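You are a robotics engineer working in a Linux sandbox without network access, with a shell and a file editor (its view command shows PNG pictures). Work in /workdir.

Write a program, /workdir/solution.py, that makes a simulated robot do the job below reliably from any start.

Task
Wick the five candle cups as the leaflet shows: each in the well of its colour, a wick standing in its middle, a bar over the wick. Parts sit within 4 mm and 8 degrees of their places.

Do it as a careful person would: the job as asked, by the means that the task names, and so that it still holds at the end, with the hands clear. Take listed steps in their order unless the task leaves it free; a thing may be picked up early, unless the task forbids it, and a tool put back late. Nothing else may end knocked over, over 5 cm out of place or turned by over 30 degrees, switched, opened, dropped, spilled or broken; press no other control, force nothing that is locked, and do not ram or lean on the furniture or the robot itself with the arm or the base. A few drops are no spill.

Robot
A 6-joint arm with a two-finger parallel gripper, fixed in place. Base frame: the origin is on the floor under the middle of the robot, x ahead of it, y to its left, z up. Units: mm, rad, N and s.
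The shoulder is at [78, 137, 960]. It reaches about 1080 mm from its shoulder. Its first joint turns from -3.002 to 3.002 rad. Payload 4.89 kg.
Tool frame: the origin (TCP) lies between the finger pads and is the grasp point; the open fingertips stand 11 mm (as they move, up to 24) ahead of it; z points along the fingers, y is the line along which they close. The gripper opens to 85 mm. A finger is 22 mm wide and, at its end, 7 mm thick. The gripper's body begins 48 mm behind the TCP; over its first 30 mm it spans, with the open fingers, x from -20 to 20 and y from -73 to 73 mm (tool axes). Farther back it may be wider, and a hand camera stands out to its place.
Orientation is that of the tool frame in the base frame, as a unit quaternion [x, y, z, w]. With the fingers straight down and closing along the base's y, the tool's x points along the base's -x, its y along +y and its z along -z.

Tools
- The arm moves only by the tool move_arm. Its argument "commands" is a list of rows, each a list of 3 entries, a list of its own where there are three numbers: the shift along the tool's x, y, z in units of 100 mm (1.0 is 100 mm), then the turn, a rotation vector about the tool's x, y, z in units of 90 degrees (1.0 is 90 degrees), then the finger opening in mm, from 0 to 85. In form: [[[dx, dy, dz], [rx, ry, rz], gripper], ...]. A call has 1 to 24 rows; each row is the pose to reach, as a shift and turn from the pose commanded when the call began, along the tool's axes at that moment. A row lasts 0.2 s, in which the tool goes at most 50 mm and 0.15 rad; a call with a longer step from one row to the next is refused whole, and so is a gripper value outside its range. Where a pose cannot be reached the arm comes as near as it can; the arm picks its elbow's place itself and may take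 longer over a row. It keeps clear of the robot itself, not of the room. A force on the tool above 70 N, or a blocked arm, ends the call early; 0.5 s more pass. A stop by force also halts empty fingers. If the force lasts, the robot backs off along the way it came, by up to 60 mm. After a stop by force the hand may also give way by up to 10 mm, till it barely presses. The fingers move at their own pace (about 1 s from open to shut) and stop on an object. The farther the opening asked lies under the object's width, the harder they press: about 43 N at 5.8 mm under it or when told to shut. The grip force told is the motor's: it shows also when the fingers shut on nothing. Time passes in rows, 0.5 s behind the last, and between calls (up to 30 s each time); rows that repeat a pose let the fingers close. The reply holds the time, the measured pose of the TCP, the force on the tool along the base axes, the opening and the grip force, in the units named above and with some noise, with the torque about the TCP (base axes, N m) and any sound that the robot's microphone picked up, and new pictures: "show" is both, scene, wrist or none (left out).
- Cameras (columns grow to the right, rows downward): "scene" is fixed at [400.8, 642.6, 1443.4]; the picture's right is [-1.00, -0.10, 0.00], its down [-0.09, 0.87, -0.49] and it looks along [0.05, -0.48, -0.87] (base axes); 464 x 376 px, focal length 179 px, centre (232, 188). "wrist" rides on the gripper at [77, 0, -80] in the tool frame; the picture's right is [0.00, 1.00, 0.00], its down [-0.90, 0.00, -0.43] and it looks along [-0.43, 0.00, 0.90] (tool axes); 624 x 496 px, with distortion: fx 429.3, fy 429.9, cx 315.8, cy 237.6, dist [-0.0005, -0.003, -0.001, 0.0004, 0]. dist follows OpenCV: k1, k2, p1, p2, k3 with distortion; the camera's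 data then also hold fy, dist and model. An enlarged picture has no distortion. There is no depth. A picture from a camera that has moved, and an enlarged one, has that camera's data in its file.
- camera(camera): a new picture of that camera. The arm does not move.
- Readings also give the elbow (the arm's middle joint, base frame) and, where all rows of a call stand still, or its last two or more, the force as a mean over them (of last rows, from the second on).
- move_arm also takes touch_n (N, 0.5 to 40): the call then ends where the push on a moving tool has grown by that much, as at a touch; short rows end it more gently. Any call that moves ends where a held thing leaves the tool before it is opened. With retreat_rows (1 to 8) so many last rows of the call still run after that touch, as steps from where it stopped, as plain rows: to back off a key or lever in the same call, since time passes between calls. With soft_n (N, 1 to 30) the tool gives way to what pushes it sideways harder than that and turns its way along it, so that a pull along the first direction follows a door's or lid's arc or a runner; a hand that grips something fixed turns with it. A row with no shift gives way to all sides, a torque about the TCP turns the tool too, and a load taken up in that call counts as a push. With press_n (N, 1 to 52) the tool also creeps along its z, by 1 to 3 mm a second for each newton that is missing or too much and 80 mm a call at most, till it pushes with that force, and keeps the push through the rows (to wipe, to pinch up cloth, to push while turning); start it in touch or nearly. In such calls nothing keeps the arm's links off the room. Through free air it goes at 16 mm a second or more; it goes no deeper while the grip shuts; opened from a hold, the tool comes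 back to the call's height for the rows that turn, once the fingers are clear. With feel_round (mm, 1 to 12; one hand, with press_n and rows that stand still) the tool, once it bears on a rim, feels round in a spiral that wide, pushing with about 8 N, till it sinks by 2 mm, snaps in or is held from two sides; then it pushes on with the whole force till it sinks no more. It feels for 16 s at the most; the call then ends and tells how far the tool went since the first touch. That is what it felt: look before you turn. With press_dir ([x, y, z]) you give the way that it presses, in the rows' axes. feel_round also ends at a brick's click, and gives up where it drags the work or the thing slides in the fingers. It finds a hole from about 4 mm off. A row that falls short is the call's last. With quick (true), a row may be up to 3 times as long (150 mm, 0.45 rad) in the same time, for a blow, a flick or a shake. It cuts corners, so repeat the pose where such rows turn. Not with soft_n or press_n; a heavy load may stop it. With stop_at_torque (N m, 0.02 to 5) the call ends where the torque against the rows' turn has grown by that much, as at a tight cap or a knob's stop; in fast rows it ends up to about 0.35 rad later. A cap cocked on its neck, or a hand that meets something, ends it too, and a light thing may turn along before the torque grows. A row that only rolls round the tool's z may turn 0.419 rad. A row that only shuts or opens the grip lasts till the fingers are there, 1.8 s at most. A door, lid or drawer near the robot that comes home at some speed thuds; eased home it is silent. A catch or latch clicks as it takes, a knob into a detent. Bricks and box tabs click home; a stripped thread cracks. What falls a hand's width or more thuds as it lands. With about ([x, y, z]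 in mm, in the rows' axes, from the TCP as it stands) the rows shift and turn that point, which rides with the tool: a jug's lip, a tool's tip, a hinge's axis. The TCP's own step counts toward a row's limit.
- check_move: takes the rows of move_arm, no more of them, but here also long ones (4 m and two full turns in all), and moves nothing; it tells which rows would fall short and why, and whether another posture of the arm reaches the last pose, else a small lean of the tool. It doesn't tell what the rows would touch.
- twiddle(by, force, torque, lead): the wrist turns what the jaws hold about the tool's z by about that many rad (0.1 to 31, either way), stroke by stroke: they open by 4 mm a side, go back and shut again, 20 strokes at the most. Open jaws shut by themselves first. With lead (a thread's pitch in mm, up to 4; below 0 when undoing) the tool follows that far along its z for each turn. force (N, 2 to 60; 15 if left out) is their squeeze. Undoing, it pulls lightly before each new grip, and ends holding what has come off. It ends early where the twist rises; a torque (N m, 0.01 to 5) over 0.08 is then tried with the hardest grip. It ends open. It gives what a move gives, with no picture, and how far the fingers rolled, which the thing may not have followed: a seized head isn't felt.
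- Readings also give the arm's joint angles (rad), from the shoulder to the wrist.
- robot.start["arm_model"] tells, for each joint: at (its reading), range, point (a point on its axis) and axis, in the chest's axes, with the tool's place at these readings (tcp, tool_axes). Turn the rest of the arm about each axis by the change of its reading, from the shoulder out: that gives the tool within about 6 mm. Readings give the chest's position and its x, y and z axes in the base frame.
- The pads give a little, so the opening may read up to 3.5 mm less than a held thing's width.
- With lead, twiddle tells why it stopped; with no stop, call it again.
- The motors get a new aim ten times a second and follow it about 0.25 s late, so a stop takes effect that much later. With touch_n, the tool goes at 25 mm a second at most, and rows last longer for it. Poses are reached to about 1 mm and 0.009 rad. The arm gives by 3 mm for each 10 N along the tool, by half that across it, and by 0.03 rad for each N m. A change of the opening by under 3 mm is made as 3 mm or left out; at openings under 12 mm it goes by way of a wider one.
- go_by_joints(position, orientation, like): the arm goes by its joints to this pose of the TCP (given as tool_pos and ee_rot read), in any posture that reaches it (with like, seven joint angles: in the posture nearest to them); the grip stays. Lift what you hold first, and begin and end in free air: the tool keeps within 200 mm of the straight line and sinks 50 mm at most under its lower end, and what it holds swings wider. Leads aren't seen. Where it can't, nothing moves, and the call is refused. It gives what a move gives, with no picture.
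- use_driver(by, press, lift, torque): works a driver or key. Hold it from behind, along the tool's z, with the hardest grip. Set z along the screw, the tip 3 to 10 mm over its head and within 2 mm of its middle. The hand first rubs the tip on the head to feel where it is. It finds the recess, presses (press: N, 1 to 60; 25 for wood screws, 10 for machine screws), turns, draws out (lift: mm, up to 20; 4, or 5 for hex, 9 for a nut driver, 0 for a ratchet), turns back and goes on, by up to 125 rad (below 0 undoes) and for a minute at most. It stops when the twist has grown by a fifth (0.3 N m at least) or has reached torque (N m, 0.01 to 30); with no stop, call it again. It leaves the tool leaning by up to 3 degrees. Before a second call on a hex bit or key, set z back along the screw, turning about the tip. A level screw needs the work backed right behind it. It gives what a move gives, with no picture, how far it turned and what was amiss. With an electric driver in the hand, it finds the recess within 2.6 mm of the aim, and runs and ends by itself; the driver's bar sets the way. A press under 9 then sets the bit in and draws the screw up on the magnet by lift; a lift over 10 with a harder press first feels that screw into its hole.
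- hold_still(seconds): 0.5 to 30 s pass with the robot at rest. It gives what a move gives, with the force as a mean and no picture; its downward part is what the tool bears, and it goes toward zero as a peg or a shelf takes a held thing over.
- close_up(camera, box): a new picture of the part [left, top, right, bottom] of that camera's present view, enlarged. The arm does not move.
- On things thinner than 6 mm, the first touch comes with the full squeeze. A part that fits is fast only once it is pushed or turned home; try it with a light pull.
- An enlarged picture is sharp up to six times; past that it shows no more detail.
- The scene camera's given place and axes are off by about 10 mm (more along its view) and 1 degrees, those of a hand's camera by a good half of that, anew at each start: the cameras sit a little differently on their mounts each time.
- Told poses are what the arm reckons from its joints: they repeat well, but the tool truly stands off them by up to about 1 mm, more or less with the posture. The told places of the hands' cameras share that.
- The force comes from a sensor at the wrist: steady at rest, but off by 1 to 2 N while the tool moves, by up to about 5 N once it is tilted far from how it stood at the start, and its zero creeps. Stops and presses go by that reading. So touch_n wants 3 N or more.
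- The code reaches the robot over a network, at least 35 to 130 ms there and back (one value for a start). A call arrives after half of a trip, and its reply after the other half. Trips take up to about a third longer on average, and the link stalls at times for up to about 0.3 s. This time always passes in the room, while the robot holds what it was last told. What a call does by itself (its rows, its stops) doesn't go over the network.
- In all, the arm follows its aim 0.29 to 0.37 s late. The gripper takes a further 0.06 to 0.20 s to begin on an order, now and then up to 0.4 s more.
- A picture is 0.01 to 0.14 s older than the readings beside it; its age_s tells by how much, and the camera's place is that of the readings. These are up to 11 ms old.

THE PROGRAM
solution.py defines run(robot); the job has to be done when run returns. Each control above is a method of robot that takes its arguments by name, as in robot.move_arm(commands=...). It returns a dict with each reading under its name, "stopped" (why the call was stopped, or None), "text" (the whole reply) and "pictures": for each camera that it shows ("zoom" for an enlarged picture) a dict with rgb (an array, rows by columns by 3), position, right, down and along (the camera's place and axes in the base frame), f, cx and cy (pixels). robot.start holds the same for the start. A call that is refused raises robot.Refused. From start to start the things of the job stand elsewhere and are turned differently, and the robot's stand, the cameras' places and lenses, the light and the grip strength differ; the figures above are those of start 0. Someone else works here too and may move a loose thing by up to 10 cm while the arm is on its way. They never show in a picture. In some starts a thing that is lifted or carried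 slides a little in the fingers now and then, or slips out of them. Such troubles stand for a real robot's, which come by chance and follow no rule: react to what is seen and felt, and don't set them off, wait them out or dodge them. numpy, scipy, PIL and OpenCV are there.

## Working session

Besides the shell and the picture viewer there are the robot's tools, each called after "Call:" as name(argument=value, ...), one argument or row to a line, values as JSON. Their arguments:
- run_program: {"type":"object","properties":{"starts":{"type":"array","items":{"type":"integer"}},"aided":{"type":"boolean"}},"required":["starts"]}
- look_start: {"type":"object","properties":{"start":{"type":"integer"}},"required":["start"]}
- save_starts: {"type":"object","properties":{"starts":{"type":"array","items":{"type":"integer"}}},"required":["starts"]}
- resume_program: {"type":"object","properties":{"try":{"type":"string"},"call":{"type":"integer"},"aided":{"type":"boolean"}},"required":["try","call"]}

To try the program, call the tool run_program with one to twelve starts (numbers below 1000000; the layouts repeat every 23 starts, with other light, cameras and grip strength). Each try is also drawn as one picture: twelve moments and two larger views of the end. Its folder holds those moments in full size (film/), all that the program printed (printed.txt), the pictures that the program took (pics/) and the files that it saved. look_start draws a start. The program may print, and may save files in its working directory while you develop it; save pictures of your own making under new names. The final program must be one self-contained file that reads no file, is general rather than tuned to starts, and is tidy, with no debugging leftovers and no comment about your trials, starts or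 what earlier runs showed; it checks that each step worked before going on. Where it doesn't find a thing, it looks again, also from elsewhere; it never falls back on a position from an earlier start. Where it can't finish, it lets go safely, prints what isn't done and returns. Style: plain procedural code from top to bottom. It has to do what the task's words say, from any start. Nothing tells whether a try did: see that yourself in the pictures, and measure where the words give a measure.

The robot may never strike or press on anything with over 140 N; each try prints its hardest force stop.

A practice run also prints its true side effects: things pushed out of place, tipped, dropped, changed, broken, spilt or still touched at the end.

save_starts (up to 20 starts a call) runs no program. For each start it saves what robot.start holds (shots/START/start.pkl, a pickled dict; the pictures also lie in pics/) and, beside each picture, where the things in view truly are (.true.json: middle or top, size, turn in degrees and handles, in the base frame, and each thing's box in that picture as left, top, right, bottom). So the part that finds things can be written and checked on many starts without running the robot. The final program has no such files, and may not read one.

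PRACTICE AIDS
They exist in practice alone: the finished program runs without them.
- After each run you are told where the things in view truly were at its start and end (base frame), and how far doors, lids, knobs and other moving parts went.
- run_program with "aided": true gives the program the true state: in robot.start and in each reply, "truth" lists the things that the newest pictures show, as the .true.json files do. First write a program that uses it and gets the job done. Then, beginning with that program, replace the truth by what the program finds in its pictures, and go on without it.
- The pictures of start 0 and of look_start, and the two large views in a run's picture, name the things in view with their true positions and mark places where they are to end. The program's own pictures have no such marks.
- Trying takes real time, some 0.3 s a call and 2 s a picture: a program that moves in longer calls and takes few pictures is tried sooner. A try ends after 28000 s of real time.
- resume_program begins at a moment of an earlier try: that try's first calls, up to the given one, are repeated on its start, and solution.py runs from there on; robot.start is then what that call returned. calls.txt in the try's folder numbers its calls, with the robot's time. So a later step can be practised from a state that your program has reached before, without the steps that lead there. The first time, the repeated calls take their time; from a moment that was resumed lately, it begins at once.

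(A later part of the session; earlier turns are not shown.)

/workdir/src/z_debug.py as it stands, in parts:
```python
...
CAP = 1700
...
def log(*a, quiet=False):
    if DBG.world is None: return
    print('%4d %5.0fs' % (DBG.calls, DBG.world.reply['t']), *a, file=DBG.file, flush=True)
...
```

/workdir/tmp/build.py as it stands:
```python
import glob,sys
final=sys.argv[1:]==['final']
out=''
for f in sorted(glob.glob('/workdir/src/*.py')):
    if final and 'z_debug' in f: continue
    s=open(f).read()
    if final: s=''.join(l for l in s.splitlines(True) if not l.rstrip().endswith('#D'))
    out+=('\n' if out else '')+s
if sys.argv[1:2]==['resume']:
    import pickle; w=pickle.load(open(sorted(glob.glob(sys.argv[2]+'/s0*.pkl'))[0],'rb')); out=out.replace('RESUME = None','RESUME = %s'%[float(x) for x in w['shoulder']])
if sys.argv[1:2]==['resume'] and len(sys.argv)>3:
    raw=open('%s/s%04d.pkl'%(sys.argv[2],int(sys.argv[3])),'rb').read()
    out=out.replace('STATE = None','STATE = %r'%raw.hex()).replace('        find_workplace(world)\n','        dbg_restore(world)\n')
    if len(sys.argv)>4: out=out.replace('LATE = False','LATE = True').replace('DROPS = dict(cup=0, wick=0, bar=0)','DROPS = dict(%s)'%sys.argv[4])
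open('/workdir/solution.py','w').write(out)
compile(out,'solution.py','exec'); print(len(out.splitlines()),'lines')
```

```bash
cd /workdir; grep -v ' stock \|   well\|mouth vote\|in cup' runs/039_start296/log.txt | sed -E 's/c[0-4]\([^)]*\) ?//g; s/w\([0-9]+,69[0-9],808 t0 [^)]*\) ?//g' | cut -c1-185 | head -48
```

```text
   3   428s parts: b(794,683,759 t8 0.76) b(716,689,754 t0 0.66) b(259,691,818 t0 0.71) b(332,691,818 t0 0.75) b(412,691,804 t119 0.70)
   3   428s pick bar [412.1 691.1 804.2] tilt 119 -> well None None cost 71 grip 16/34 lean 3 askew [20. -0. -0.]
   4   452s     pick bar mark 0.80 d [-0.4  0.2  0. ] rot [-1.1  0.1 -0.2] 
   7   457s   grip missed -0.1 gap 16.1 force 22 None
   8   461s     hold bar mark 0.78 d [-0.2  0.  -0.5] rot [-0.6  1.   1. ] 
  14   473s parts: b(794,683,759 t8 0.76) b(716,689,754 t0 0.66) b(259,691,818 t0 0.71) b(332,691,818 t0 0.75) b(427,509,755 t179 0.87)
  14   473s pick bar [427.3 509.1 755.2] tilt 179 -> well 2 None cost 50 grip 66/84 lean 30 askew [0. 0. 0.]
  15   498s     pick bar mark 0.84 d [-0.1  0.1 -0.4] rot [-0.  -0.8 -0.4] 
  18   502s   grip missed 0.1 gap 66.0 force 21 None
  20   512s     hold bar mark 0.79 d [ 0.  0. -1.] rot [ 1.9 -0.1  0.3] 
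  26   525s parts: b(794,683,759 t8 0.76) b(715,688,755 t0 0.72) b(259,691,818 t0 0.71) b(332,691,818 t0 0.75) b(435,499,756 t89 0.82)
  26   525s pick bar [715.6 688.3 755.6] tilt 0 -> well 2 2 cost 15 grip 66/84 lean 15 askew [ 0. -0.  0.]
  27   530s     pick bar mark 0.78 d [-0.2  1.3 -0.4] rot [-0.   0.9 -1.1] 
  30   534s   grip missed -0.4 gap 66.0 force 20 None
  31   537s     hold bar mark 0.74 d [ 0.8  0.1 -0.9] rot [ 1.  -1.3 -1.1] 
  31   537s     target cup mark 0.78 d [-0.5 -0.6  0. ] rot [ 0. -0. -0.] 
  31   537s     target wick mark 0.88 d [ 1.4 -1.   0. ] rot [-0.1  0.  -0. ] 
  33   542s   put missed 1.3 off [-0.1  0.5] force [0.6, 0.8, 1.7] stopped in row 3: the force on the tool 
  36   546s     left bar mark 0.80 d [0.4 0.4 0. ] rot [-0.7 -0.3  1.9] 
  36   546s pick bar [794.8 683.1 759.3] tilt 8 -> well 3 3 cost 43 grip 66/84 lean 35 askew [ 0. -0.  0.]
  38   554s     pick bar mark 0.95 d [-0.4  0.5 -0.1] rot [-0.   2.3  0.3] 
  41   558s   grip missed -0.2 gap 66.5 force 21 None
  44   572s     hold bar mark 0.96 d [ 0.3  0.  -1.6] rot [-0.7 -2.5 -0.5] 
  44   572s     target cup mark 0.52 d [-0.  -0.2  0. ] rot [-0. -0.  0.] 
  44   572s     target wick mark 0.90 d [-4.5 -1.1  0.8] rot [ 1.6 -4.1  0. ] 
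  46   577s   put missed -0.5 off [0.6 0.3] force [-0.1, 0.3, 1.3] stopped in row 3: the force on the tool 
  49   581s     left bar mark 0.95 d [ 0.2  0.3 -0. ] rot [-0.  0. -0.] 
  49   581s pick bar [435.4 499.3 756.9] tilt 89 -> well 4 4 cost 61 grip 66/84 lean 44 askew [0. 0. 0.]
  51   591s     pick bar mark 0.86 d [-0.1  0.3 -0.4] rot [ 0.1  0.1 -0. ] 
  54   595s   grip missed 0.3 gap 66.0 force 21 None
  56   603s     hold bar mark 0.76 d [ 0.7  0.2 -3.3] rot [-0.3 -1.7  0.1] 
  56   603s     target cup mark 0.87 d [-0.5  0.1  0. ] rot [0. 0. 0.] 
  56   603s     target wick mark 0.88 d [ 0.1 -0.  -0. ] rot [-0.1  0.  -0. ] 
  58   607s   put missed -1.2 off [-0.7 -0.2] force [0.5, 0.6, 1.5] stopped in row 3: the force on the tool 
  61   612s     left bar mark 0.90 d [-1.3 -0.3  0. ] rot [-0. -0. -0.] 
  65   622s parts: b(259,691,818 t0 0.71) b(332,691,818 t0 0.75) b(405,691,818 t0 0.72) b(476,691,818 t0 0.76) b(547,691,818 t0 0.82)
  66   625s END undone [] cpu 51 MB 234
```

```bash
cd /workdir && for s in 036_start284 036_start280 037_start293 037_start297 037_start291; do echo $s $(grep 'parts:' runs/$s/log.txt | awk '{print $1}'); done; python tmp/build.py resume runs/036_start284 $(grep 'parts:' runs/036_start284/log.txt | awk 'NR==3{print $1}') cup=0,wick=0,bar=4
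```

```text
036_start284 16 70 129 186
036_start280 16 70 129 184
037_start293 16 70 129 182 196
037_start297 16 70 129 185
037_start291 16 70 129 189
2012 lines
```

Call:
resume_program(
  try="036_start284",
  call=129,
  aided=true,
)

```text
start 284: the program ran to its end; ended at 882 s after 170 calls; force stops 0; side effects: none; picture: runs/040_start284/film.png
truly, at the start (base frame, mm): pouring jig middle [305.0, 684.0, 762.0], turned 0.0 degrees; candle cup middle [-60.0, 554.0, 776.0], turned -97.0 degrees; centring bar middle [555.0, 570.0, 763.0], turned 0.0 degrees; candle cup middle [133.0, 558.0, 776.0], turned -132.0 degrees; centring bar middle [655.0, 570.0, 763.0], turned 0.0 degrees; candle cup middle [273.0, 521.0, 776.0], turned 146.0 degrees; centring bar middle [555.0, 620.0, 763.0], turned 0.0 degrees; candle cup middle [15.0, 485.0, 776.0], turned 0.0 degrees; centring bar middle [655.0, 620.0, 763.0], turned 0.0 degrees; candle cup middle [43.0, 566.0, 776.0], turned 126.0 degrees; centring bar middle [644.0, 739.0, 751.0], turned 157.0 degrees
truly, at the end (base frame, mm): pouring jig middle [305.0, 684.0, 762.0], turned 0.0 degrees; candle cup middle [161.0, 691.0, 790.0], turned -117.0 degrees; tabbed wick middle [377.0, 692.0, 809.0], turned 170.0 degrees; centring bar middle [233.0, 691.0, 820.0], turned 90.0 degrees; candle cup middle [233.0, 691.0, 790.0], turned -103.0 degrees; tabbed wick middle [306.0, 693.0, 809.0], turned 110.0 degrees; centring bar middle [306.0, 692.0, 820.0], turned 90.0 degrees; candle cup middle [306.0, 693.0, 790.0], turned 117.0 degrees; tabbed wick middle [449.0, 693.0, 809.0], turned 153.0 degrees; centring bar middle [161.0, 692.0, 820.0], turned -90.0 degrees; candle cup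 middle [377.0, 691.0, 790.0], turned -60.0 degrees; tabbed wick middle [162.0, 692.0, 809.0], turned 30.0 degrees; centring bar middle [449.0, 692.0, 820.0], turned 90.0 degrees; candle cup middle [449.0, 692.0, 790.0], turned 66.0 degrees; tabbed wick middle [234.0, 692.0, 809.0], turned 152.0 degrees; centring bar middle [376.0, 692.0, 820.0], turned 90.0 degrees
Looking again: staged in row 16: the held thing left the tool
Looking again: staged in row 5: the held thing left the tool
Looking again: staged in row 18: the held thing left the tool
Looking again: staged in row 17: the held thing left the tool
Looking again: a bar isn't where it was
Looking again: a bar isn't where it was
end t=882 undone []
```

```bash
cd /workdir; cat > tmp/lg.sh <<'E'
grep 'parts:\|TROUBLE\|pick [a-z]* \[\|END\|CAP\|INSPECT\|put missed [1-9][0-9]' runs/$1/log.txt | sed -E 's/c[0-4]\([^)]*\) ?//g; s/w\([0-9-]+,[0-9]+,808 t0 [^)]*\) ?//g; s/b\([0-9-]+,[0-9]+,818 t0 [^)]*\) ?/B/g; s/; the comm.*//; s/askew.*//' | cut -c1-150
E
sh tmp/lg.sh 040_start284 | head -70
```

```text
   0   298s pick bar [554.7 619.8 762.4] tilt 0 -> well 0 0 cost 2 grip 16/34 lean 0 
   5   309s TROUBLE [206.8 679.8 894.8] staged in row 16: the held thing left the tool
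  10   318s parts: b(554,569,762 t0 0.83) b(654,569,762 t0 0.77) b(643,739,750 t8 0.73) b(654,619,762 t0 0.72) w(161,691,809 t0 0.77) w(232,691,809 t0
  10   318s INSPECT 1
  13   350s parts: b(554,569,762 t0 0.83) b(654,569,762 t0 0.77) b(643,739,750 t8 0.73) b(654,619,762 t0 0.72) w(161,691,809 t0 0.77) w(233,691,809 t0
  13   350s pick bar [213.  663.8 783. ] tilt 89 -> well 0 None cost 44 grip 12/30 lean 14 
  18   362s TROUBLE [212.7 471.9 894.2] staged in row 5: the held thing left the tool
  23   372s parts: b(554,569,762 t0 0.83) b(654,569,762 t0 0.77) b(643,739,750 t8 0.73) b(654,619,762 t0 0.72) w(161,691,809 t0 0.77) w(233,691,809 t0
  23   372s pick bar [222.9 539.2 756.9] tilt 90 -> well 0 0 cost 46 grip 66/84 lean 45 
  42   434s parts: b(554,569,762 t0 0.83) b(654,569,762 t0 0.77) b(643,739,750 t8 0.73) b(654,619,762 t0 0.72) w(161,691,809 t0 0.77) w(233,691,809 t0
  42   434s INSPECT 0
  45   443s parts: b(554,569,762 t0 0.83) b(654,569,762 t0 0.77) b(643,739,750 t8 0.73) b(654,619,762 t0 0.72) w(161,691,809 t0 0.77) w(233,691,809 t0
  45   443s pick bar [554.7 569.7 762.5] tilt 0 -> well 1 1 cost 2 grip 16/34 lean 0 
  51   460s TROUBLE [239.6 678.  893.7] staged in row 18: the held thing left the tool
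  56   468s parts: b(654,569,762 t0 0.77) b(643,739,750 t8 0.73) b(654,619,762 t0 0.72) w(161,691,809 t0 0.77) w(233,691,809 t0 0.85) w(305,691,809 t0
  56   468s INSPECT 1
  59   498s parts: b(654,569,762 t0 0.77) b(643,739,750 t8 0.73) b(654,619,762 t0 0.72) w(161,691,809 t0 0.77) w(233,691,809 t0 0.88) w(305,691,809 t0
  59   498s pick bar [654.8 619.7 762.7] tilt 0 -> well 1 1 cost 2 grip 16/34 lean 0 
  65   531s TROUBLE [262.8 683.  894.5] staged in row 17: the held thing left the tool
  70   540s parts: b(654,569,762 t0 0.77) b(643,739,750 t8 0.73) w(161,691,809 t0 0.77) w(233,691,809 t0 0.88) w(305,691,809 t0 0.80) w(375,691,809 t0
  70   540s INSPECT 1
  73   573s parts: b(654,569,762 t0 0.77) b(643,739,750 t8 0.73) w(161,691,809 t0 0.77) w(233,691,809 t0 0.86) w(305,691,809 t0 0.80) w(375,691,809 t0
  73   573s pick bar [259.8 684.2 783.4] tilt 90 -> well 1 None cost 64 grip 66/84 lean 0 
  74   597s TROUBLE [265.9 683.4 818.5] a bar isn't where it was
  78   608s parts: b(654,569,762 t0 0.77) b(643,739,750 t8 0.73) w(161,691,809 t0 0.77) w(233,691,809 t0 0.86) w(305,691,809 t0 0.80) w(375,691,809 t0
  78   608s INSPECT 1
  81   643s parts: b(654,569,762 t0 0.77) b(643,739,750 t8 0.73) w(161,691,809 t0 0.77) w(233,691,809 t0 0.83) w(305,691,809 t0 0.80) w(375,691,809 t0
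  81   643s pick bar [654.8 569.7 762.6] tilt 0 -> well 2 2 cost 2 grip 16/34 lean 0 
  90   684s   put missed 24.3 off [ 0.4 -0.9] force [0.0, 0.5, -1.3] stopped in row 2: the force on the tool 
  94   690s   put missed 23.5 off [ 0.3 -0.4] force [-0.5, 1.1, 0.2] stopped in row 2: the force on the tool 
 101   701s pick bar [643.6 739.7 750.9] tilt 8 -> well 3 3 cost 10 grip 66/84 lean 17 
 111   721s pick bar [259.7 684.1 783.6] tilt 90 -> well 1 None cost 114 grip 66/84 lean 0 
 124   757s parts: w(161,691,809 t0 0.77) w(233,691,809 t0 0.83) w(305,691,809 t0 0.80) w(375,691,809 t0 0.79) w(448,692,809 t0 0.79) b(160,691,819 t0
 124   757s pick bar [294.9 664.5 783. ] tilt 90 -> well 1 None cost 97 grip 12/30 lean 21 
 135   795s parts: w(161,691,809 t0 0.77) w(233,691,809 t0 0.83) w(305,691,809 t0 0.80) w(375,691,809 t0 0.79) w(448,692,809 t0 0.79) b(160,691,819 t0
 135   795s pick bar [367.8 633.5 765.8] tilt 120 -> well 1 None cost 90 grip 66/84 lean 61 
 137   807s TROUBLE [361.6 614.  824.3] a bar isn't where it was
 142   820s parts: w(161,691,809 t0 0.77) w(233,691,809 t0 0.83) w(305,691,809 t0 0.80) w(375,691,809 t0 0.79) w(448,692,809 t0 0.79) b(160,691,819 t0
 142   820s pick bar [ 95.7 500.8 757.1] tilt 90 -> well 1 1 cost 60 grip 66/84 lean 45 
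 154   850s pick bar [272.9 502.2 754.9] tilt 0 -> well 4 4 cost 0 grip 16/34 lean 0 
 168   880s parts: w(161,691,809 t0 0.77) w(233,691,809 t0 0.83) w(305,691,809 t0 0.80) w(375,691,809 t0 0.79) w(448,692,809 t0 0.79) b(160,691,819 t0
 169   882s END undone [] cpu 194 MB 251
```

```bash
cd /workdir && cp -r src tmp/src_v12 && python tmp/build.py final && grep -n "dbg\|log(\|#D\|DBG\|pickle\|open(\|truth\|time\.\|imwrite" solution.py; awk 'length>118{print FILENAME": "FNR}' solution.py; python -m pyflakes solution.py 2>&1 | head; python - <<'E'
import ast,re
s=open('/workdir/solution.py').read(); t=ast.parse(s)
names=[n.name for n in t.body if isinstance(n,(ast.FunctionDef,ast.ClassDef))]+[x.id for n in t.body if isinstance(n,ast.Assign) for x in ast.walk(n.targets[0]) if isinstance(x,ast.Name)]
print('unused',[n for n in names if len(re.findall(r'\b'+n+r'\b',s))<2])
print('twice',[n for n in set(names) if names.count(n)>1])
E
sed -n 1,40p solution.py; grep -n "^ *#" solution.py | grep -v -- '-----' | cut -c1-150
```

```text
1902 lines
python3.13: No module named pyflakes
unused ['run']
twice []
"""Wick five candle cups: cups into the wells of their colours, then wicks, then bars.

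Everything is found by fitting its outline to pictures of the hand's camera. Each part is looked at
before it is taken, in the hand, and in its seat; what isn't right is looked for again and redone.

Lengths are in mm. A pose is a 4 x 4 matrix in the base frame. A part's own frame lies at its
middle, with z pointing up when it stands as it should.
"""
import itertools
from functools import lru_cache
from types import SimpleNamespace as Record

import cv2
import numpy as np
from numpy.linalg import inv, norm
from scipy.spatial.transform import Rotation

X, Y, Z = np.eye(3)

CAMERA_PLACE = (77, 0, -80)
CAMERA_AXES = np.array([(0, 1, 0), (-0.9028, 0, -0.43), (-0.43, 0, 0.9028)]).T

# The jig's and the board's frames lie in their top faces, with x along their length.
JIG_SIZE = (370, 96, 25)
WELLS = np.array([(72.0 * k, 8, 0) for k in range(-2, 3)])
ALL_WELLS = range(len(WELLS))
LABELS = np.array([(72.0 * k, -34, 0.5) for k in range(-2, 3)])
WELL_DEPTH = 12
CUP_FLOOR = 6.5
BOARD_SIZE = (860, 300, 9)
RAILS = [(x, 35, 6) for x in (233, 267, 333, 367)]
RAIL_SIZE = (6, 140, 12)
# The leaflet's frame lies in the middle of its lower edge; the sheet leans back from there.
LEAFLET_SIZE = (420, 326)
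LEAFLET_LEAN = 36
KINDS = ("cup", "wick", "bar")
HALF_HEIGHT = {"cup": 27.5, "wick": 40, "bar": 6}
ROD_RADIUS = 1.75
BAR_PROFILE = [(33, 6), (-33, 6), (-33, -6), (-28.7, -6), (-27, -2), (27, -2), (28.7, -6), (33, -6)]

23:# The jig's and the board's frames lie in their top faces, with x along their length.
33:# The leaflet's frame lies in the middle of its lower edge; the sheet leans back from there.
109:# An outline's row holds a point, the edge's direction and the normals of the two faces there.
1163:# How far from its seat a part may be seen; a cup that is down in its well can't truly be off by much.
1381:# Places on the board to look at (x, y), each with the hand's yaw and pitch.
1575:# How far over its seat a part is held for the look before it goes in, and how far over it begins to go in.
```

Call:
run_program(
  starts=[401,402,403,404,405,406,407,408,409,410,411,412],
)

```text
start 401: the program ran to its end; ended at 445 s after 188 calls; force stops 0; side effects: none; picture: runs/041_start401/film.png
truly, at the start (base frame, mm): pouring jig middle [355.0, 734.0, 762.0], turned 0.0 degrees; candle cup middle [4.0, 622.0, 776.0], turned 171.0 degrees; tabbed wick middle [512.0, 494.0, 789.0], turned 57.0 degrees; centring bar middle [605.0, 620.0, 763.0], turned 0.0 degrees; candle cup middle [359.0, 567.0, 776.0], turned -60.0 degrees; tabbed wick middle [595.0, 507.0, 789.0], turned 0.0 degrees; centring bar middle [705.0, 620.0, 763.0], turned 0.0 degrees; candle cup middle [278.0, 557.0, 776.0], turned 75.0 degrees; tabbed wick middle [655.0, 507.0, 789.0], turned 0.0 degrees; centring bar middle [678.0, 793.0, 751.0], turned 114.0 degrees; candle cup middle [42.0, 516.0, 776.0], turned -154.0 degrees; centring bar middle [758.0, 753.0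, 755.0], turned -147.0 degrees; candle cup middle [149.0, 496.0, 776.0], turned 72.0 degrees; tabbed wick middle [625.0, 562.0, 789.0], turned 0.0 degrees; centring bar middle [637.0, 696.0, 761.0], turned -28.0 degrees; blue t-shirt middle [-222.0, 410.0, 777.0], its own corners (two of the hem, then the upper outer ends) [[-180.0, 392.0, 748.0], [-246.0, 397.0, 747.0], [-313.0, 393.0, 747.0], [-167.0, 454.0, 747.0]], the middle of its top edge [-261.0, 421.0, 782.0], 20% lying open
truly, at the end (base frame, mm): pouring jig middle [355.0, 734.0, 762.0], turned 0.0 degrees; candle cup middle [211.0, 741.0, 790.0], turned 161.0 degrees; tabbed wick middle [283.0, 743.0, 809.0], turned 86.0 degrees; centring bar middle [212.0, 741.0, 820.0], turned 90.0 degrees; candle cup middle [283.0, 742.0, 790.0], turned -1.0 degrees; tabbed wick middle [427.0, 743.0, 809.0], turned 60.0 degrees; centring bar middle [355.0, 743.0, 820.0], turned 90.0 degrees; candle cup middle [355.0, 743.0, 790.0], turned 45.0 degrees; tabbed wick middle [498.0, 743.0, 809.0], turned 100.0 degrees; centring bar middle [426.0, 742.0, 820.0], turned 90.0 degrees; candle cup middle [427.0, 742.0, 790.0], turned 147.0 degrees; tabbed wick middle [211.0, 741.0, 809.0], turned 30.0 degrees; centring bar middle [498.0, 742.0, 820.0], turned -91.0 degrees; candle cup middle [498.0, 742.0, 790.0], turned 33.0 degrees; tabbed wick middle [355.0, 743.0, 809.0], turned 30.0 degrees; centring bar middle [283.0, 742.0, 820.0], turned -90.0 degrees

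start 402: the program ran to its end; ended at 443 s after 198 calls; force stops 0; side effects: none; picture: runs/041_start402/film.png
truly, at the start (base frame, mm): pouring jig middle [129.0, 669.0, 762.0], turned 0.0 degrees; candle cup middle [75.0, 516.0, 776.0], turned -134.0 degrees; tabbed wick middle [286.0, 367.0, 780.0], turned 119.0 degrees; centring bar middle [380.0, 556.0, 763.0], turned 0.0 degrees; candle cup middle [32.0, 427.0, 776.0], turned 162.0 degrees; centring bar middle [480.0, 556.0, 763.0], turned 0.0 degrees; candle cup middle [-130.0, 600.0, 776.0], turned 36.0 degrees; tabbed wick middle [430.0, 443.0, 789.0], turned 0.0 degrees; centring bar middle [379.0, 606.0, 763.0], turned 0.0 degrees; candle cup middle [-28.0, 509.0, 776.0], turned -130.0 degrees; tabbed wick middle [340.0, 498.0, 789.0], turned 0.0 degrees; centring bar middle [529.0, 683.0, 755.0], turned -103.0 degrees; candle cup middle [-247.0, 438.0, 776.0], turned -125.0 degrees; centring bar middle [446.0, 709.0, 753.0], turned -43.0 degrees; candle board middle [130.0, 570.0, 750.0], turned 0.0 degrees
truly, at the end (base frame, mm): pouring jig middle [129.0, 669.0, 762.0], turned 0.0 degrees; candle cup middle [-15.0, 676.0, 790.0], turned -124.0 degrees; tabbed wick middle [274.0, 678.0, 809.0], turned 139.0 degrees; centring bar middle [57.0, 677.0, 820.0], turned 90.0 degrees; candle cup middle [57.0, 677.0, 790.0], turned -167.0 degrees; tabbed wick middle [128.0, 678.0, 809.0], turned 27.0 degrees; centring bar middle [128.0, 677.0, 820.0], turned 90.0 degrees; candle cup middle [129.0, 677.0, 790.0], turned 46.0 degrees; tabbed wick middle [199.0, 678.0, 809.0], turned 28.0 degrees; centring bar middle [-15.0, 675.0, 820.0], turned 90.0 degrees; candle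 cup middle [200.0, 678.0, 790.0], turned -110.0 degrees; tabbed wick middle [-16.0, 676.0, 809.0], turned 51.0 degrees; centring bar middle [273.0, 677.0, 820.0], turned -90.0 degrees; candle cup middle [274.0, 678.0, 790.0], turned -130.0 degrees; tabbed wick middle [56.0, 678.0, 809.0], turned 40.0 degrees; centring bar middle [200.0, 677.0, 820.0], turned -90.0 degrees
Looking again: stopped in row 4: the held thing left the tool; the commanded pose is now the measured one

start 403: the program ran to its end; ended at 511 s after 215 calls; force stops 0; side effects: none; picture: runs/041_start403/film.png
truly, at the start (base frame, mm): pouring jig middle [255.0, 684.0, 762.0], turned 0.0 degrees; candle cup middle [146.0, 492.0, 776.0], turned 50.0 degrees; tabbed wick middle [430.0, 375.0, 746.0], turned 172.0 degrees; centring bar middle [505.0, 570.0, 763.0], turned 0.0 degrees; candle cup middle [235.0, 521.0, 776.0], turned 17.0 degrees; tabbed wick middle [495.0, 457.0, 789.0], turned 0.0 degrees; centring bar middle [634.0, 566.0, 761.0], turned -142.0 degrees; candle cup middle [-85.0, 649.0, 776.0], turned -164.0 degrees; tabbed wick middle [555.0, 457.0, 789.0], turned 0.0 degrees; centring bar middle [505.0, 620.0, 763.0], turned 0.0 degrees; candle cup middle [-89.0, 500.0, 776.0], turned 126.0 degrees; tabbed wick middle [465.0, 512.0, 789.0], turned 0.0 degrees; centring bar middle [629.0, 697.0, 758.0], turned 174.0 degrees; candle cup middle [-14.0, 599.0, 776.0], turned 179.0 degrees; tabbed wick middle [540.0, 498.0, 789.0], turned 88.0 degrees; centring bar middle [573.0, 740.0, 751.0], turned -13.0 degrees
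truly, at the end (base frame, mm): pouring jig middle [255.0, 684.0, 762.0], turned 0.0 degrees; candle cup middle [111.0, 692.0, 790.0], turned 58.0 degrees; tabbed wick middle [400.0, 693.0, 809.0], turned 14.0 degrees; centring bar middle [183.0, 693.0, 820.0], turned 91.0 degrees; candle cup middle [182.0, 693.0, 790.0], turned 57.0 degrees; tabbed wick middle [182.0, 693.0, 809.0], turned 41.0 degrees; centring bar middle [255.0, 693.0, 820.0], turned -90.0 degrees; candle cup middle [255.0, 693.0, 790.0], turned -151.0 degrees; tabbed wick middle [327.0, 694.0, 809.0], turned 30.0 degrees; centring bar middle [110.0, 692.0, 820.0], turned 90.0 degrees; candle cup middle [327.0, 693.0, 790.0], turned 57.0 degrees; centring bar middle [327.0, 693.0, 820.0], turned -92.0 degrees; candle cup middle [400.0, 692.0, 790.0], turned 119.0 degrees; tabbed wick middle [255.0, 693.0, 809.0], turned 118.0 degrees; centring bar middle [399.0, 692.0, 820.0], turned -90.0 degrees; candle leaflet middle [255.0, 845.0, 873.0], turned 0.0 degrees
Looking again: stopped in row 7: the held thing left the tool; the commanded pose is now the measured one

start 404: the program ran to its end; ended at 433 s after 190 calls; force stops 0; side effects: none; picture: runs/041_start404/film.png
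truly, at the start (base frame, mm): pouring jig middle [265.0, 763.0, 762.0], turned 1.0 degrees; candle cup middle [-75.0, 654.0, 776.0], turned -22.0 degrees; tabbed wick middle [464.0, 461.0, 780.0], turned 127.0 degrees; centring bar middle [517.0, 655.0, 763.0], turned 1.0 degrees; candle cup middle [259.0, 580.0, 776.0], turned 52.0 degrees; tabbed wick middle [510.0, 542.0, 789.0], turned 1.0 degrees; centring bar middle [617.0, 658.0, 763.0], turned 1.0 degrees; candle cup middle [7.0, 647.0, 776.0], turned -102.0 degrees; tabbed wick middle [570.0, 544.0, 789.0], turned 1.0 degrees; centring bar middle [516.0, 705.0, 763.0], turned 1.0 degrees; candle cup middle [-71.0, 562.0, 776.0], turned -168.0 degrees; tabbed wick middle [479.0, 596.0, 789.0], turned 1.0 degrees; centring bar middle [661.0, 733.0, 755.0], turned -64.0 degrees; candle cup middle [70.0, 554.0, 776.0], turned 1.0 degrees; tabbed wick middle [540.0, 609.0, 789.0], turned -32.0 degrees; centring bar middle [597.0, 812.0, 753.0], turned -47.0 degrees
truly, at the end (base frame, mm): pouring jig middle [265.0, 763.0, 762.0], turned 1.0 degrees; candle cup middle [121.0, 768.0, 790.0], turned -40.0 degrees; tabbed wick middle [407.0, 775.0, 809.0], turned -138.0 degrees; centring bar middle [192.0, 770.0, 820.0], turned 92.0 degrees; candle cup middle [192.0, 770.0, 790.0], turned 94.0 degrees; tabbed wick middle [264.0, 772.0, 809.0], turned 21.0 degrees; centring bar middle [265.0, 772.0, 820.0], turned 92.0 degrees; candle cup middle [264.0, 772.0, 790.0], turned -80.0 degrees; tabbed wick middle [335.0, 774.0, 809.0], turned 51.0 degrees; centring bar middle [121.0, 768.0, 820.0], turned 92.0 degrees; candle cup middle [335.0, 773.0, 790.0], turned 127.0 degrees; tabbed wick middle [120.0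, 769.0, 809.0], turned 31.0 degrees; centring bar middle [407.0, 775.0, 820.0], turned -89.0 degrees; candle cup middle [407.0, 775.0, 790.0], turned -47.0 degrees; tabbed wick middle [192.0, 771.0, 809.0], turned 1.0 degrees; centring bar middle [335.0, 774.0, 820.0], turned -88.0 degrees

start 405: the program ran to its end; ended at 480 s after 204 calls; force stops 0; side effects: none; picture: runs/041_start405/film.png
truly, at the start (base frame, mm): pouring jig middle [105.0, 684.0, 762.0], turned 0.0 degrees; candle cup middle [-262.0, 466.0, 776.0], turned 76.0 degrees; centring bar middle [285.0, 563.0, 755.0], turned 44.0 degrees; candle cup middle [-20.0, 466.0, 776.0], turned 157.0 degrees; tabbed wick middle [345.0, 457.0, 789.0], turned 0.0 degrees; centring bar middle [482.0, 593.0, 762.0], turned 3.0 degrees; candle cup middle [85.0, 537.0, 776.0], turned -177.0 degrees; tabbed wick middle [405.0, 457.0, 789.0], turned 0.0 degrees; centring bar middle [355.0, 620.0, 763.0], turned 0.0 degrees; candle cup middle [-176.0, 416.0, 772.0], turned 8.0 degrees; centring bar middle [460.0, 732.0, 752.0], turned -129.0 degrees; candle cup middle [107.0, 468.0, 776.0], turned -178.0 degrees; tabbed wick middle [375.0, 512.0, 789.0], turned 0.0 degrees; centring bar middle [341.0, 700.0, 757.0], turned -162.0 degrees
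truly, at the end (base frame, mm): pouring jig middle [105.0, 684.0, 762.0], turned 0.0 degrees; candle cup middle [-39.0, 691.0, 790.0], turned 56.0 degrees; tabbed wick middle [249.0, 693.0, 809.0], turned -114.0 degrees; centring bar middle [32.0, 692.0, 820.0], turned 90.0 degrees; candle cup middle [33.0, 692.0, 790.0], turned -177.0 degrees; tabbed wick middle [106.0, 692.0, 809.0], turned 39.0 degrees; centring bar middle [105.0, 693.0, 820.0], turned 90.0 degrees; candle cup middle [106.0, 692.0, 790.0], turned -146.0 degrees; tabbed wick middle [177.0, 692.0, 809.0], turned 29.0 degrees; centring bar middle [-39.0, 692.0, 820.0], turned 90.0 degrees; candle cup middle [177.0, 692.0, 790.0], turned 5.0 degrees; tabbed wick middle [-39.0, 692.0, 809.0], turned 41.0 degrees; centring bar middle [178.0, 692.0, 820.0], turned -91.0 degrees; candle cup middle [250.0, 692.0, 790.0], turned -148.0 degrees; tabbed wick middle [32.0, 692.0, 809.0], turned 40.0 degrees; centring bar middle [248.0, 692.0, 820.0], turned -90.0 degrees
Looking again: a cup isn't where it was

start 406: the program ran to its end; ended at 473 s after 200 calls; force stops 0; side effects: none; picture: runs/041_start406/film.png
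truly, at the start (base frame, mm): pouring jig middle [255.0, 684.0, 762.0], turned 0.0 degrees; candle cup middle [-124.0, 571.0, 776.0], turned 68.0 degrees; tabbed wick middle [469.0, 382.0, 780.0], turned -104.0 degrees; centring bar middle [480.0, 561.0, 762.0], turned -148.0 degrees; candle cup middle [139.0, 559.0, 776.0], turned -137.0 degrees; tabbed wick middle [495.0, 457.0, 789.0], turned 0.0 degrees; centring bar middle [605.0, 570.0, 763.0], turned 0.0 degrees; candle cup middle [60.0, 570.0, 776.0], turned 0.0 degrees; tabbed wick middle [555.0, 457.0, 789.0], turned 0.0 degrees; centring bar middle [576.0, 717.0, 755.0], turned 23.0 degrees; candle cup middle [-95.0, 441.0, 776.0], turned -95.0 degrees; tabbed wick middle [465.0, 512.0, 789.0], turned 0.0 degrees; centring bar middle [605.0, 620.0, 763.0], turned 0.0 degrees; candle cup middle [-32.0, 553.0, 776.0], turned -94.0 degrees; tabbed wick middle [525.0, 512.0, 789.0], turned 0.0 degrees; centring bar middle [571.0, 667.0, 761.0], turned 164.0 degrees
truly, at the end (base frame, mm): pouring jig middle [255.0, 684.0, 762.0], turned 0.0 degrees; candle cup middle [111.0, 692.0, 790.0], turned 38.0 degrees; tabbed wick middle [398.0, 693.0, 809.0], turned -84.0 degrees; centring bar middle [111.0, 693.0, 820.0], turned -90.0 degrees; candle cup middle [183.0, 692.0, 790.0], turned -118.0 degrees; tabbed wick middle [257.0, 693.0, 809.0], turned 30.0 degrees; centring bar middle [256.0, 693.0, 820.0], turned 90.0 degrees; candle cup middle [256.0, 692.0, 790.0], turned 20.0 degrees; tabbed wick middle [326.0, 693.0, 809.0], turned 57.0 degrees; centring bar middle [327.0, 692.0, 820.0], turned 90.0 degrees; candle cup middle [327.0, 693.0, 790.0], turned -165.0 degrees; tabbed wick middle [111.0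, 692.0, 809.0], turned 39.0 degrees; centring bar middle [184.0, 692.0, 820.0], turned 90.0 degrees; candle cup middle [398.0, 692.0, 790.0], turned -154.0 degrees; tabbed wick middle [183.0, 693.0, 809.0], turned 30.0 degrees; centring bar middle [398.0, 692.0, 820.0], turned -90.0 degrees

start 407: the program ran to its end; ended at 435 s after 187 calls; force stops 0; side effects: none; picture: runs/041_start407/film.png
truly, at the start (base frame, mm): pouring jig middle [256.0, 671.0, 762.0], turned -1.0 degrees; candle cup middle [-41.0, 601.0, 776.0], turned -139.0 degrees; tabbed wick middle [427.0, 361.0, 780.0], turned -37.0 degrees; centring bar middle [477.0, 567.0, 761.0], turned -148.0 degrees; candle cup middle [81.0, 559.0, 776.0], turned 52.0 degrees; tabbed wick middle [493.0, 442.0, 789.0], turned -1.0 degrees; centring bar middle [604.0, 554.0, 763.0], turned -1.0 degrees; candle cup middle [-117.0, 455.0, 776.0], turned 117.0 degrees; tabbed wick middle [580.0, 440.0, 789.0], turned -18.0 degrees; centring bar middle [506.0, 691.0, 755.0], turned -169.0 degrees; candle cup middle [175.0, 517.0, 776.0], turned 33.0 degrees; tabbed wick middle [464.0, 497.0, 789.0], turned -1.0 degrees; centring bar middle [593.0, 664.0, 763.0], turned 121.0 degrees; candle cup middle [306.0, 468.0, 776.0], turned -43.0 degrees; tabbed wick middle [524.0, 496.0, 789.0], turned -1.0 degrees; centring bar middle [505.0, 655.0, 763.0], turned -1.0 degrees
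truly, at the end (base frame, mm): pouring jig middle [256.0, 671.0, 762.0], turned -1.0 degrees; candle cup middle [112.0, 679.0, 790.0], turned -160.0 degrees; tabbed wick middle [399.0, 678.0, 809.0], turned -18.0 degrees; centring bar middle [183.0, 680.0, 820.0], turned -91.0 degrees; candle cup middle [184.0, 680.0, 790.0], turned 82.0 degrees; tabbed wick middle [256.0, 679.0, 809.0], turned 29.0 degrees; centring bar middle [399.0, 677.0, 820.0], turned 89.0 degrees; candle cup middle [256.0, 678.0, 790.0], turned 126.0 degrees; tabbed wick middle [327.0, 679.0, 809.0], turned 11.0 degrees; centring bar middle [256.0, 679.0, 820.0], turned -91.0 degrees; candle cup middle [327.0, 678.0, 790.0], turned -7.0 degrees; tabbed wick middle [112.0, 679.0, 809.0], turned 39.0 degrees; centring bar middle [328.0, 678.0, 820.0], turned 89.0 degrees; candle cup middle [399.0, 677.0, 790.0], turned -74.0 degrees; tabbed wick middle [184.0, 680.0, 809.0], turned 39.0 degrees; centring bar middle [113.0, 680.0, 820.0], turned 90.0 degrees

start 408: the program ran to its end; ended at 492 s after 209 calls; force stops 0; side effects: none; picture: runs/041_start408/film.png
truly, at the start (base frame, mm): pouring jig middle [354.0, 675.0, 762.0], turned 0.0 degrees; candle cup middle [165.0, 459.0, 776.0], turned -79.0 degrees; tabbed wick middle [416.0, 429.0, 789.0], turned -94.0 degrees; centring bar middle [534.0, 575.0, 755.0], turned 124.0 degrees; candle cup middle [377.0, 507.0, 776.0], turned 101.0 degrees; tabbed wick middle [593.0, 447.0, 789.0], turned 0.0 degrees; centring bar middle [683.0, 542.0, 762.0], turned -10.0 degrees; candle cup middle [40.0, 524.0, 776.0], turned 82.0 degrees; tabbed wick middle [653.0, 446.0, 789.0], turned 0.0 degrees; centring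 bar middle [625.0, 606.0, 763.0], turned -4.0 degrees; candle cup middle [24.0, 437.0, 776.0], turned -33.0 degrees; tabbed wick middle [564.0, 502.0, 789.0], turned 0.0 degrees; centring bar middle [704.0, 609.0, 763.0], turned 0.0 degrees; candle cup middle [-3.0, 600.0, 776.0], turned 21.0 degrees; tabbed wick middle [624.0, 502.0, 789.0], turned 0.0 degrees; centring bar middle [652.0, 704.0, 755.0], turned 13.0 degrees
truly, at the end (base frame, mm): pouring jig middle [354.0, 675.0, 762.0], turned 0.0 degrees; candle cup middle [211.0, 683.0, 790.0], turned -69.0 degrees; tabbed wick middle [210.0, 683.0, 809.0], turned -63.0 degrees; centring bar middle [210.0, 682.0, 820.0], turned 90.0 degrees; candle cup middle [282.0, 683.0, 790.0], turned 161.0 degrees; tabbed wick middle [427.0, 683.0, 809.0], turned 20.0 degrees; centring bar middle [498.0, 682.0, 820.0], turned 90.0 degrees; candle cup middle [353.0, 684.0, 790.0], turned 21.0 degrees; tabbed wick middle [498.0, 683.0, 809.0], turned 29.0 degrees; centring bar middle [427.0, 682.0, 820.0], turned 90.0 degrees; candle cup middle [427.0, 682.0, 790.0], turned -93.0 degrees; tabbed wick middle [282.0, 683.0, 809.0], turned 30.0 degrees; centring bar middle [282.0, 683.0, 820.0], turned 90.0 degrees; candle cup middle [498.0, 682.0, 790.0], turned -39.0 degrees; tabbed wick middle [353.0, 684.0, 809.0], turned 30.0 degrees; centring bar middle [354.0, 685.0, 820.0], turned 89.0 degrees
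truly, parts that move: small shipping carton back bottom flap turns from 90 (shut) to 0 (open) degrees: 0 at the start, 0 to 0 on the way, 0 at the end

start 409: the program ran to its end; ended at 450 s after 193 calls; force stops 0; side effects: none; picture: runs/041_start409/film.png
truly, at the start (base frame, mm): pouring jig middle [255.0, 684.0, 762.0], turned 0.0 degrees; candle cup middle [17.0, 580.0, 776.0], turned 94.0 degrees; tabbed wick middle [419.0, 462.0, 789.0], turned 60.0 degrees; centring bar middle [505.0, 570.0, 763.0], turned 0.0 degrees; candle cup middle [114.0, 536.0, 776.0], turned -111.0 degrees; tabbed wick middle [495.0, 457.0, 789.0], turned 0.0 degrees; centring bar middle [631.0, 596.0, 762.0], turned 38.0 degrees; candle cup middle [240.0, 515.0, 776.0], turned -115.0 degrees; tabbed wick middle [555.0, 457.0, 789.0], turned 0.0 degrees; centring bar middle [527.0, 726.0, 753.0], turned 144.0 degrees; candle cup middle [-39.0, 422.0, 774.0], turned 19.0 degrees; tabbed wick middle [465.0, 512.0, 789.0], turned 0.0 degrees; centring bar middle [597.0, 723.0, 753.0], turned -125.0 degrees; candle cup middle [-114.0, 523.0, 776.0], turned -129.0 degrees; tabbed wick middle [525.0, 512.0, 789.0], turned 0.0 degrees; centring bar middle [505.0, 670.0, 763.0], turned 0.0 degrees
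truly, at the end (base frame, mm): pouring jig middle [255.0, 684.0, 762.0], turned 0.0 degrees; candle cup middle [111.0, 692.0, 790.0], turned 85.0 degrees; tabbed wick middle [182.0, 692.0, 809.0], turned 89.0 degrees; centring bar middle [182.0, 692.0, 820.0], turned 90.0 degrees; candle cup middle [183.0, 692.0, 790.0], turned -77.0 degrees; tabbed wick middle [327.0, 694.0, 809.0], turned 30.0 degrees; centring bar middle [327.0, 693.0, 820.0], turned -91.0 degrees; candle cup middle [255.0, 692.0, 790.0], turned -75.0 degrees; tabbed wick middle [399.0, 692.0, 809.0], turned 19.0 degrees; centring bar middle [254.0, 692.0, 820.0], turned 90.0 degrees; candle cup middle [327.0, 693.0, 790.0], turned -32.0 degrees; tabbed wick middle [111.0, 692.0, 809.0], turned 40.0 degrees; centring bar middle [400.0, 691.0, 820.0], turned -91.0 degrees; candle cup middle [399.0, 692.0, 790.0], turned 160.0 degrees; tabbed wick middle [254.0, 693.0, 809.0], turned 20.0 degrees; centring bar middle [112.0, 691.0, 820.0], turned 90.0 degrees
Looking again: a cup isn't where it was

start 410: the program ran to its end; ended at 466 s after 202 calls; force stops 0; side effects: none; picture: runs/041_start410/film.png
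truly, at the start (base frame, mm): pouring jig middle [105.0, 684.0, 762.0], turned 0.0 degrees; candle cup middle [-204.0, 600.0, 776.0], turned 97.0 degrees; tabbed wick middle [272.0, 384.0, 746.0], turned 178.0 degrees; centring bar middle [355.0, 570.0, 763.0], turned 0.0 degrees; candle cup middle [145.0, 473.0, 776.0], turned 16.0 degrees; tabbed wick middle [343.0, 466.0, 789.0], turned 173.0 degrees; centring bar middle [455.0, 570.0, 763.0], turned 0.0 degrees; candle cup middle [-283.0, 514.0, 776.0], turned -131.0 degrees; tabbed wick middle [405.0, 457.0, 789.0], turned 0.0 degrees; centring bar middle [355.0, 620.0, 763.0], turned 0.0 degrees; candle cup middle [-18.0, 567.0, 776.0], turned -88.0 degrees; tabbed wick middle [315.0, 512.0, 789.0], turned 0.0 degrees; centring bar middle [483.0, 701.0, 761.0], turned -143.0 degrees; candle cup middle [54.0, 421.0, 773.0], turned 38.0 degrees; tabbed wick middle [375.0, 512.0, 789.0], turned 0.0 degrees; centring bar middle [397.0, 680.0, 755.0], turned -80.0 degrees
truly, at the end (base frame, mm): pouring jig middle [105.0, 684.0, 762.0], turned 0.0 degrees; candle cup middle [-39.0, 692.0, 790.0], turned 87.0 degrees; tabbed wick middle [249.0, 692.0, 809.0], turned -45.0 degrees; centring bar middle [34.0, 692.0, 820.0], turned 90.0 degrees; candle cup middle [33.0, 692.0, 790.0], turned 56.0 degrees; tabbed wick middle [105.0, 693.0, 809.0], turned -146.0 degrees; centring bar middle [106.0, 693.0, 820.0], turned 90.0 degrees; candle cup middle [105.0, 692.0, 790.0], turned -142.0 degrees; tabbed wick middle [176.0, 693.0, 809.0], turned 30.0 degrees; centring bar middle [-39.0, 693.0, 820.0], turned 90.0 degrees; candle cup middle [177.0, 693.0, 790.0], turned -67.0 degrees; tabbed wick middle [-39.0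, 693.0, 809.0], turned 41.0 degrees; centring bar middle [249.0, 692.0, 820.0], turned -91.0 degrees; candle cup middle [249.0, 692.0, 790.0], turned -10.0 degrees; tabbed wick middle [33.0, 692.0, 809.0], turned 40.0 degrees; centring bar middle [177.0, 692.0, 820.0], turned 91.0 degrees

start 411: the program ran to its end; ended at 535 s after 225 calls; force stops 0; side effects: none; picture: runs/041_start411/film.png
truly, at the start (base frame, mm): pouring jig middle [405.0, 684.0, 762.0], turned 0.0 degrees; candle cup middle [44.0, 420.0, 773.0], turned -130.0 degrees; tabbed wick middle [572.0, 378.0, 746.0], turned -4.0 degrees; centring bar middle [655.0, 570.0, 763.0], turned 0.0 degrees; candle cup middle [126.0, 523.0, 776.0], turned -173.0 degrees; tabbed wick middle [645.0, 457.0, 789.0], turned 0.0 degrees; centring bar middle [755.0, 570.0, 763.0], turned 0.0 degrees; candle cup middle [46.0, 639.0, 776.0], turned -100.0 degrees; tabbed wick middle [705.0, 457.0, 789.0], turned 0.0 degrees; centring bar middle [685.0, 607.0, 761.0], turned 17.0 degrees; candle cup middle [45.0, 544.0, 776.0], turned 121.0 degrees; tabbed wick middle [615.0, 512.0, 789.0], turned 0.0 degrees; centring bar middle [795.0, 683.0, 760.0], turned -14.0 degrees; candle cup middle [380.0, 514.0, 776.0], turned -59.0 degrees; tabbed wick middle [675.0, 512.0, 789.0], turned 0.0 degrees; centring bar middle [717.0, 690.0, 755.0], turned 91.0 degrees
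truly, at the end (base frame, mm): pouring jig middle [405.0, 684.0, 762.0], turned 0.0 degrees; candle cup middle [262.0, 692.0, 790.0], turned -129.0 degrees; tabbed wick middle [548.0, 692.0, 809.0], turned -94.0 degrees; centring bar middle [262.0, 691.0, 820.0], turned 90.0 degrees; candle cup middle [334.0, 692.0, 790.0], turned 137.0 degrees; tabbed wick middle [405.0, 692.0, 809.0], turned 20.0 degrees; centring bar middle [334.0, 693.0, 820.0], turned 90.0 degrees; candle cup middle [405.0, 692.0, 790.0], turned -160.0 degrees; tabbed wick middle [477.0, 692.0, 809.0], turned 30.0 degrees; centring bar middle [549.0, 691.0, 820.0], turned 90.0 degrees; candle cup middle [477.0, 691.0, 790.0], turned 61.0 degrees; tabbed wick middle [262.0, 691.0, 809.0], turned 30.0 degrees; centring bar middle [477.0, 691.0, 820.0], turned -90.0 degrees; candle cup middle [548.0, 692.0, 790.0], turned -79.0 degrees; tabbed wick middle [334.0, 692.0, 809.0], turned 28.0 degrees; centring bar middle [406.0, 692.0, 820.0], turned 91.0 degrees
Looking again: stopped in row 4: the held thing left the tool; the commanded pose is now the measured one

start 412: the program ran to its end; ended at 467 s after 198 calls; force stops 0; side effects: none; picture: runs/041_start412/film.png
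truly, at the start (base frame, mm): pouring jig middle [305.0, 734.0, 762.0], turned 0.0 degrees; candle cup middle [111.0, 601.0, 776.0], turned -16.0 degrees; tabbed wick middle [459.0, 460.0, 780.0], turned 142.0 degrees; centring bar middle [529.0, 638.0, 762.0], turned 15.0 degrees; candle cup middle [211.0, 608.0, 776.0], turned 114.0 degrees; tabbed wick middle [545.0, 507.0, 789.0], turned 0.0 degrees; centring bar middle [655.0, 620.0, 763.0], turned 0.0 degrees; candle cup middle [-56.0, 617.0, 776.0], turned 43.0 degrees; tabbed wick middle [605.0, 507.0, 789.0], turned 0.0 degrees; centring bar middle [561.0, 777.0, 755.0], turned 19.0 degrees; candle cup middle [303.0, 550.0, 776.0], turned 144.0 degrees; tabbed wick middle [515.0, 562.0, 789.0], turned 0.0 degrees; centring bar middle [648.0, 756.0, 755.0], turned 106.0 degrees; candle cup middle [22.0, 500.0, 776.0], turned 114.0 degrees; tabbed wick middle [575.0, 562.0, 789.0], turned 0.0 degrees; centring bar middle [555.0, 720.0, 763.0], turned 0.0 degrees
truly, at the end (base frame, mm): pouring jig middle [305.0, 734.0, 762.0], turned 0.0 degrees; candle cup middle [161.0, 741.0, 790.0], turned -16.0 degrees; tabbed wick middle [448.0, 743.0, 809.0], turned -148.0 degrees; centring bar middle [232.0, 742.0, 820.0], turned 90.0 degrees; candle cup middle [233.0, 742.0, 790.0], turned 153.0 degrees; tabbed wick middle [305.0, 743.0, 809.0], turned 30.0 degrees; centring bar middle [376.0, 743.0, 820.0], turned 90.0 degrees; candle cup middle [306.0, 742.0, 790.0], turned 53.0 degrees; tabbed wick middle [377.0, 743.0, 809.0], turned 30.0 degrees; centring bar middle [306.0, 743.0, 820.0], turned -90.0 degrees; candle cup middle [376.0, 742.0, 790.0], turned 115.0 degrees; tabbed wick middle [160.0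, 741.0, 809.0], turned 30.0 degrees; centring bar middle [449.0, 743.0, 820.0], turned 90.0 degrees; candle cup middle [448.0, 742.0, 790.0], turned 53.0 degrees; tabbed wick middle [233.0, 742.0, 809.0], turned 30.0 degrees; centring bar middle [161.0, 740.0, 820.0], turned 90.0 degrees
```

```bash
cd /workdir && cp solution.py tmp/final_v12.py && python - <<'E'
import cv2,numpy as np,glob
f=sorted(glob.glob('/workdir/runs/041_start403/pics/*_wrist.png'))
cv2.imwrite('/workdir/tmp/v.png',np.hstack([cv2.imread(x) for x in (f[-4],f[-1])]))
ims=[]
for s in range(401,413):
    f=sorted(glob.glob('/workdir/runs/041_start%d/pics/*_wrist.png'%s))
    im=cv2.imread(f[-1])[0:380,20:560].copy(); cv2.putText(im,str(s),(5,25),0,0.8,(0,0,255),2); ims.append(im)
cv2.imwrite('/workdir/tmp/v2.png',np.vstack([np.hstack(ims[k:k+3]) for k in range(0,12,3)]))
E
```

```text
(no output)
```

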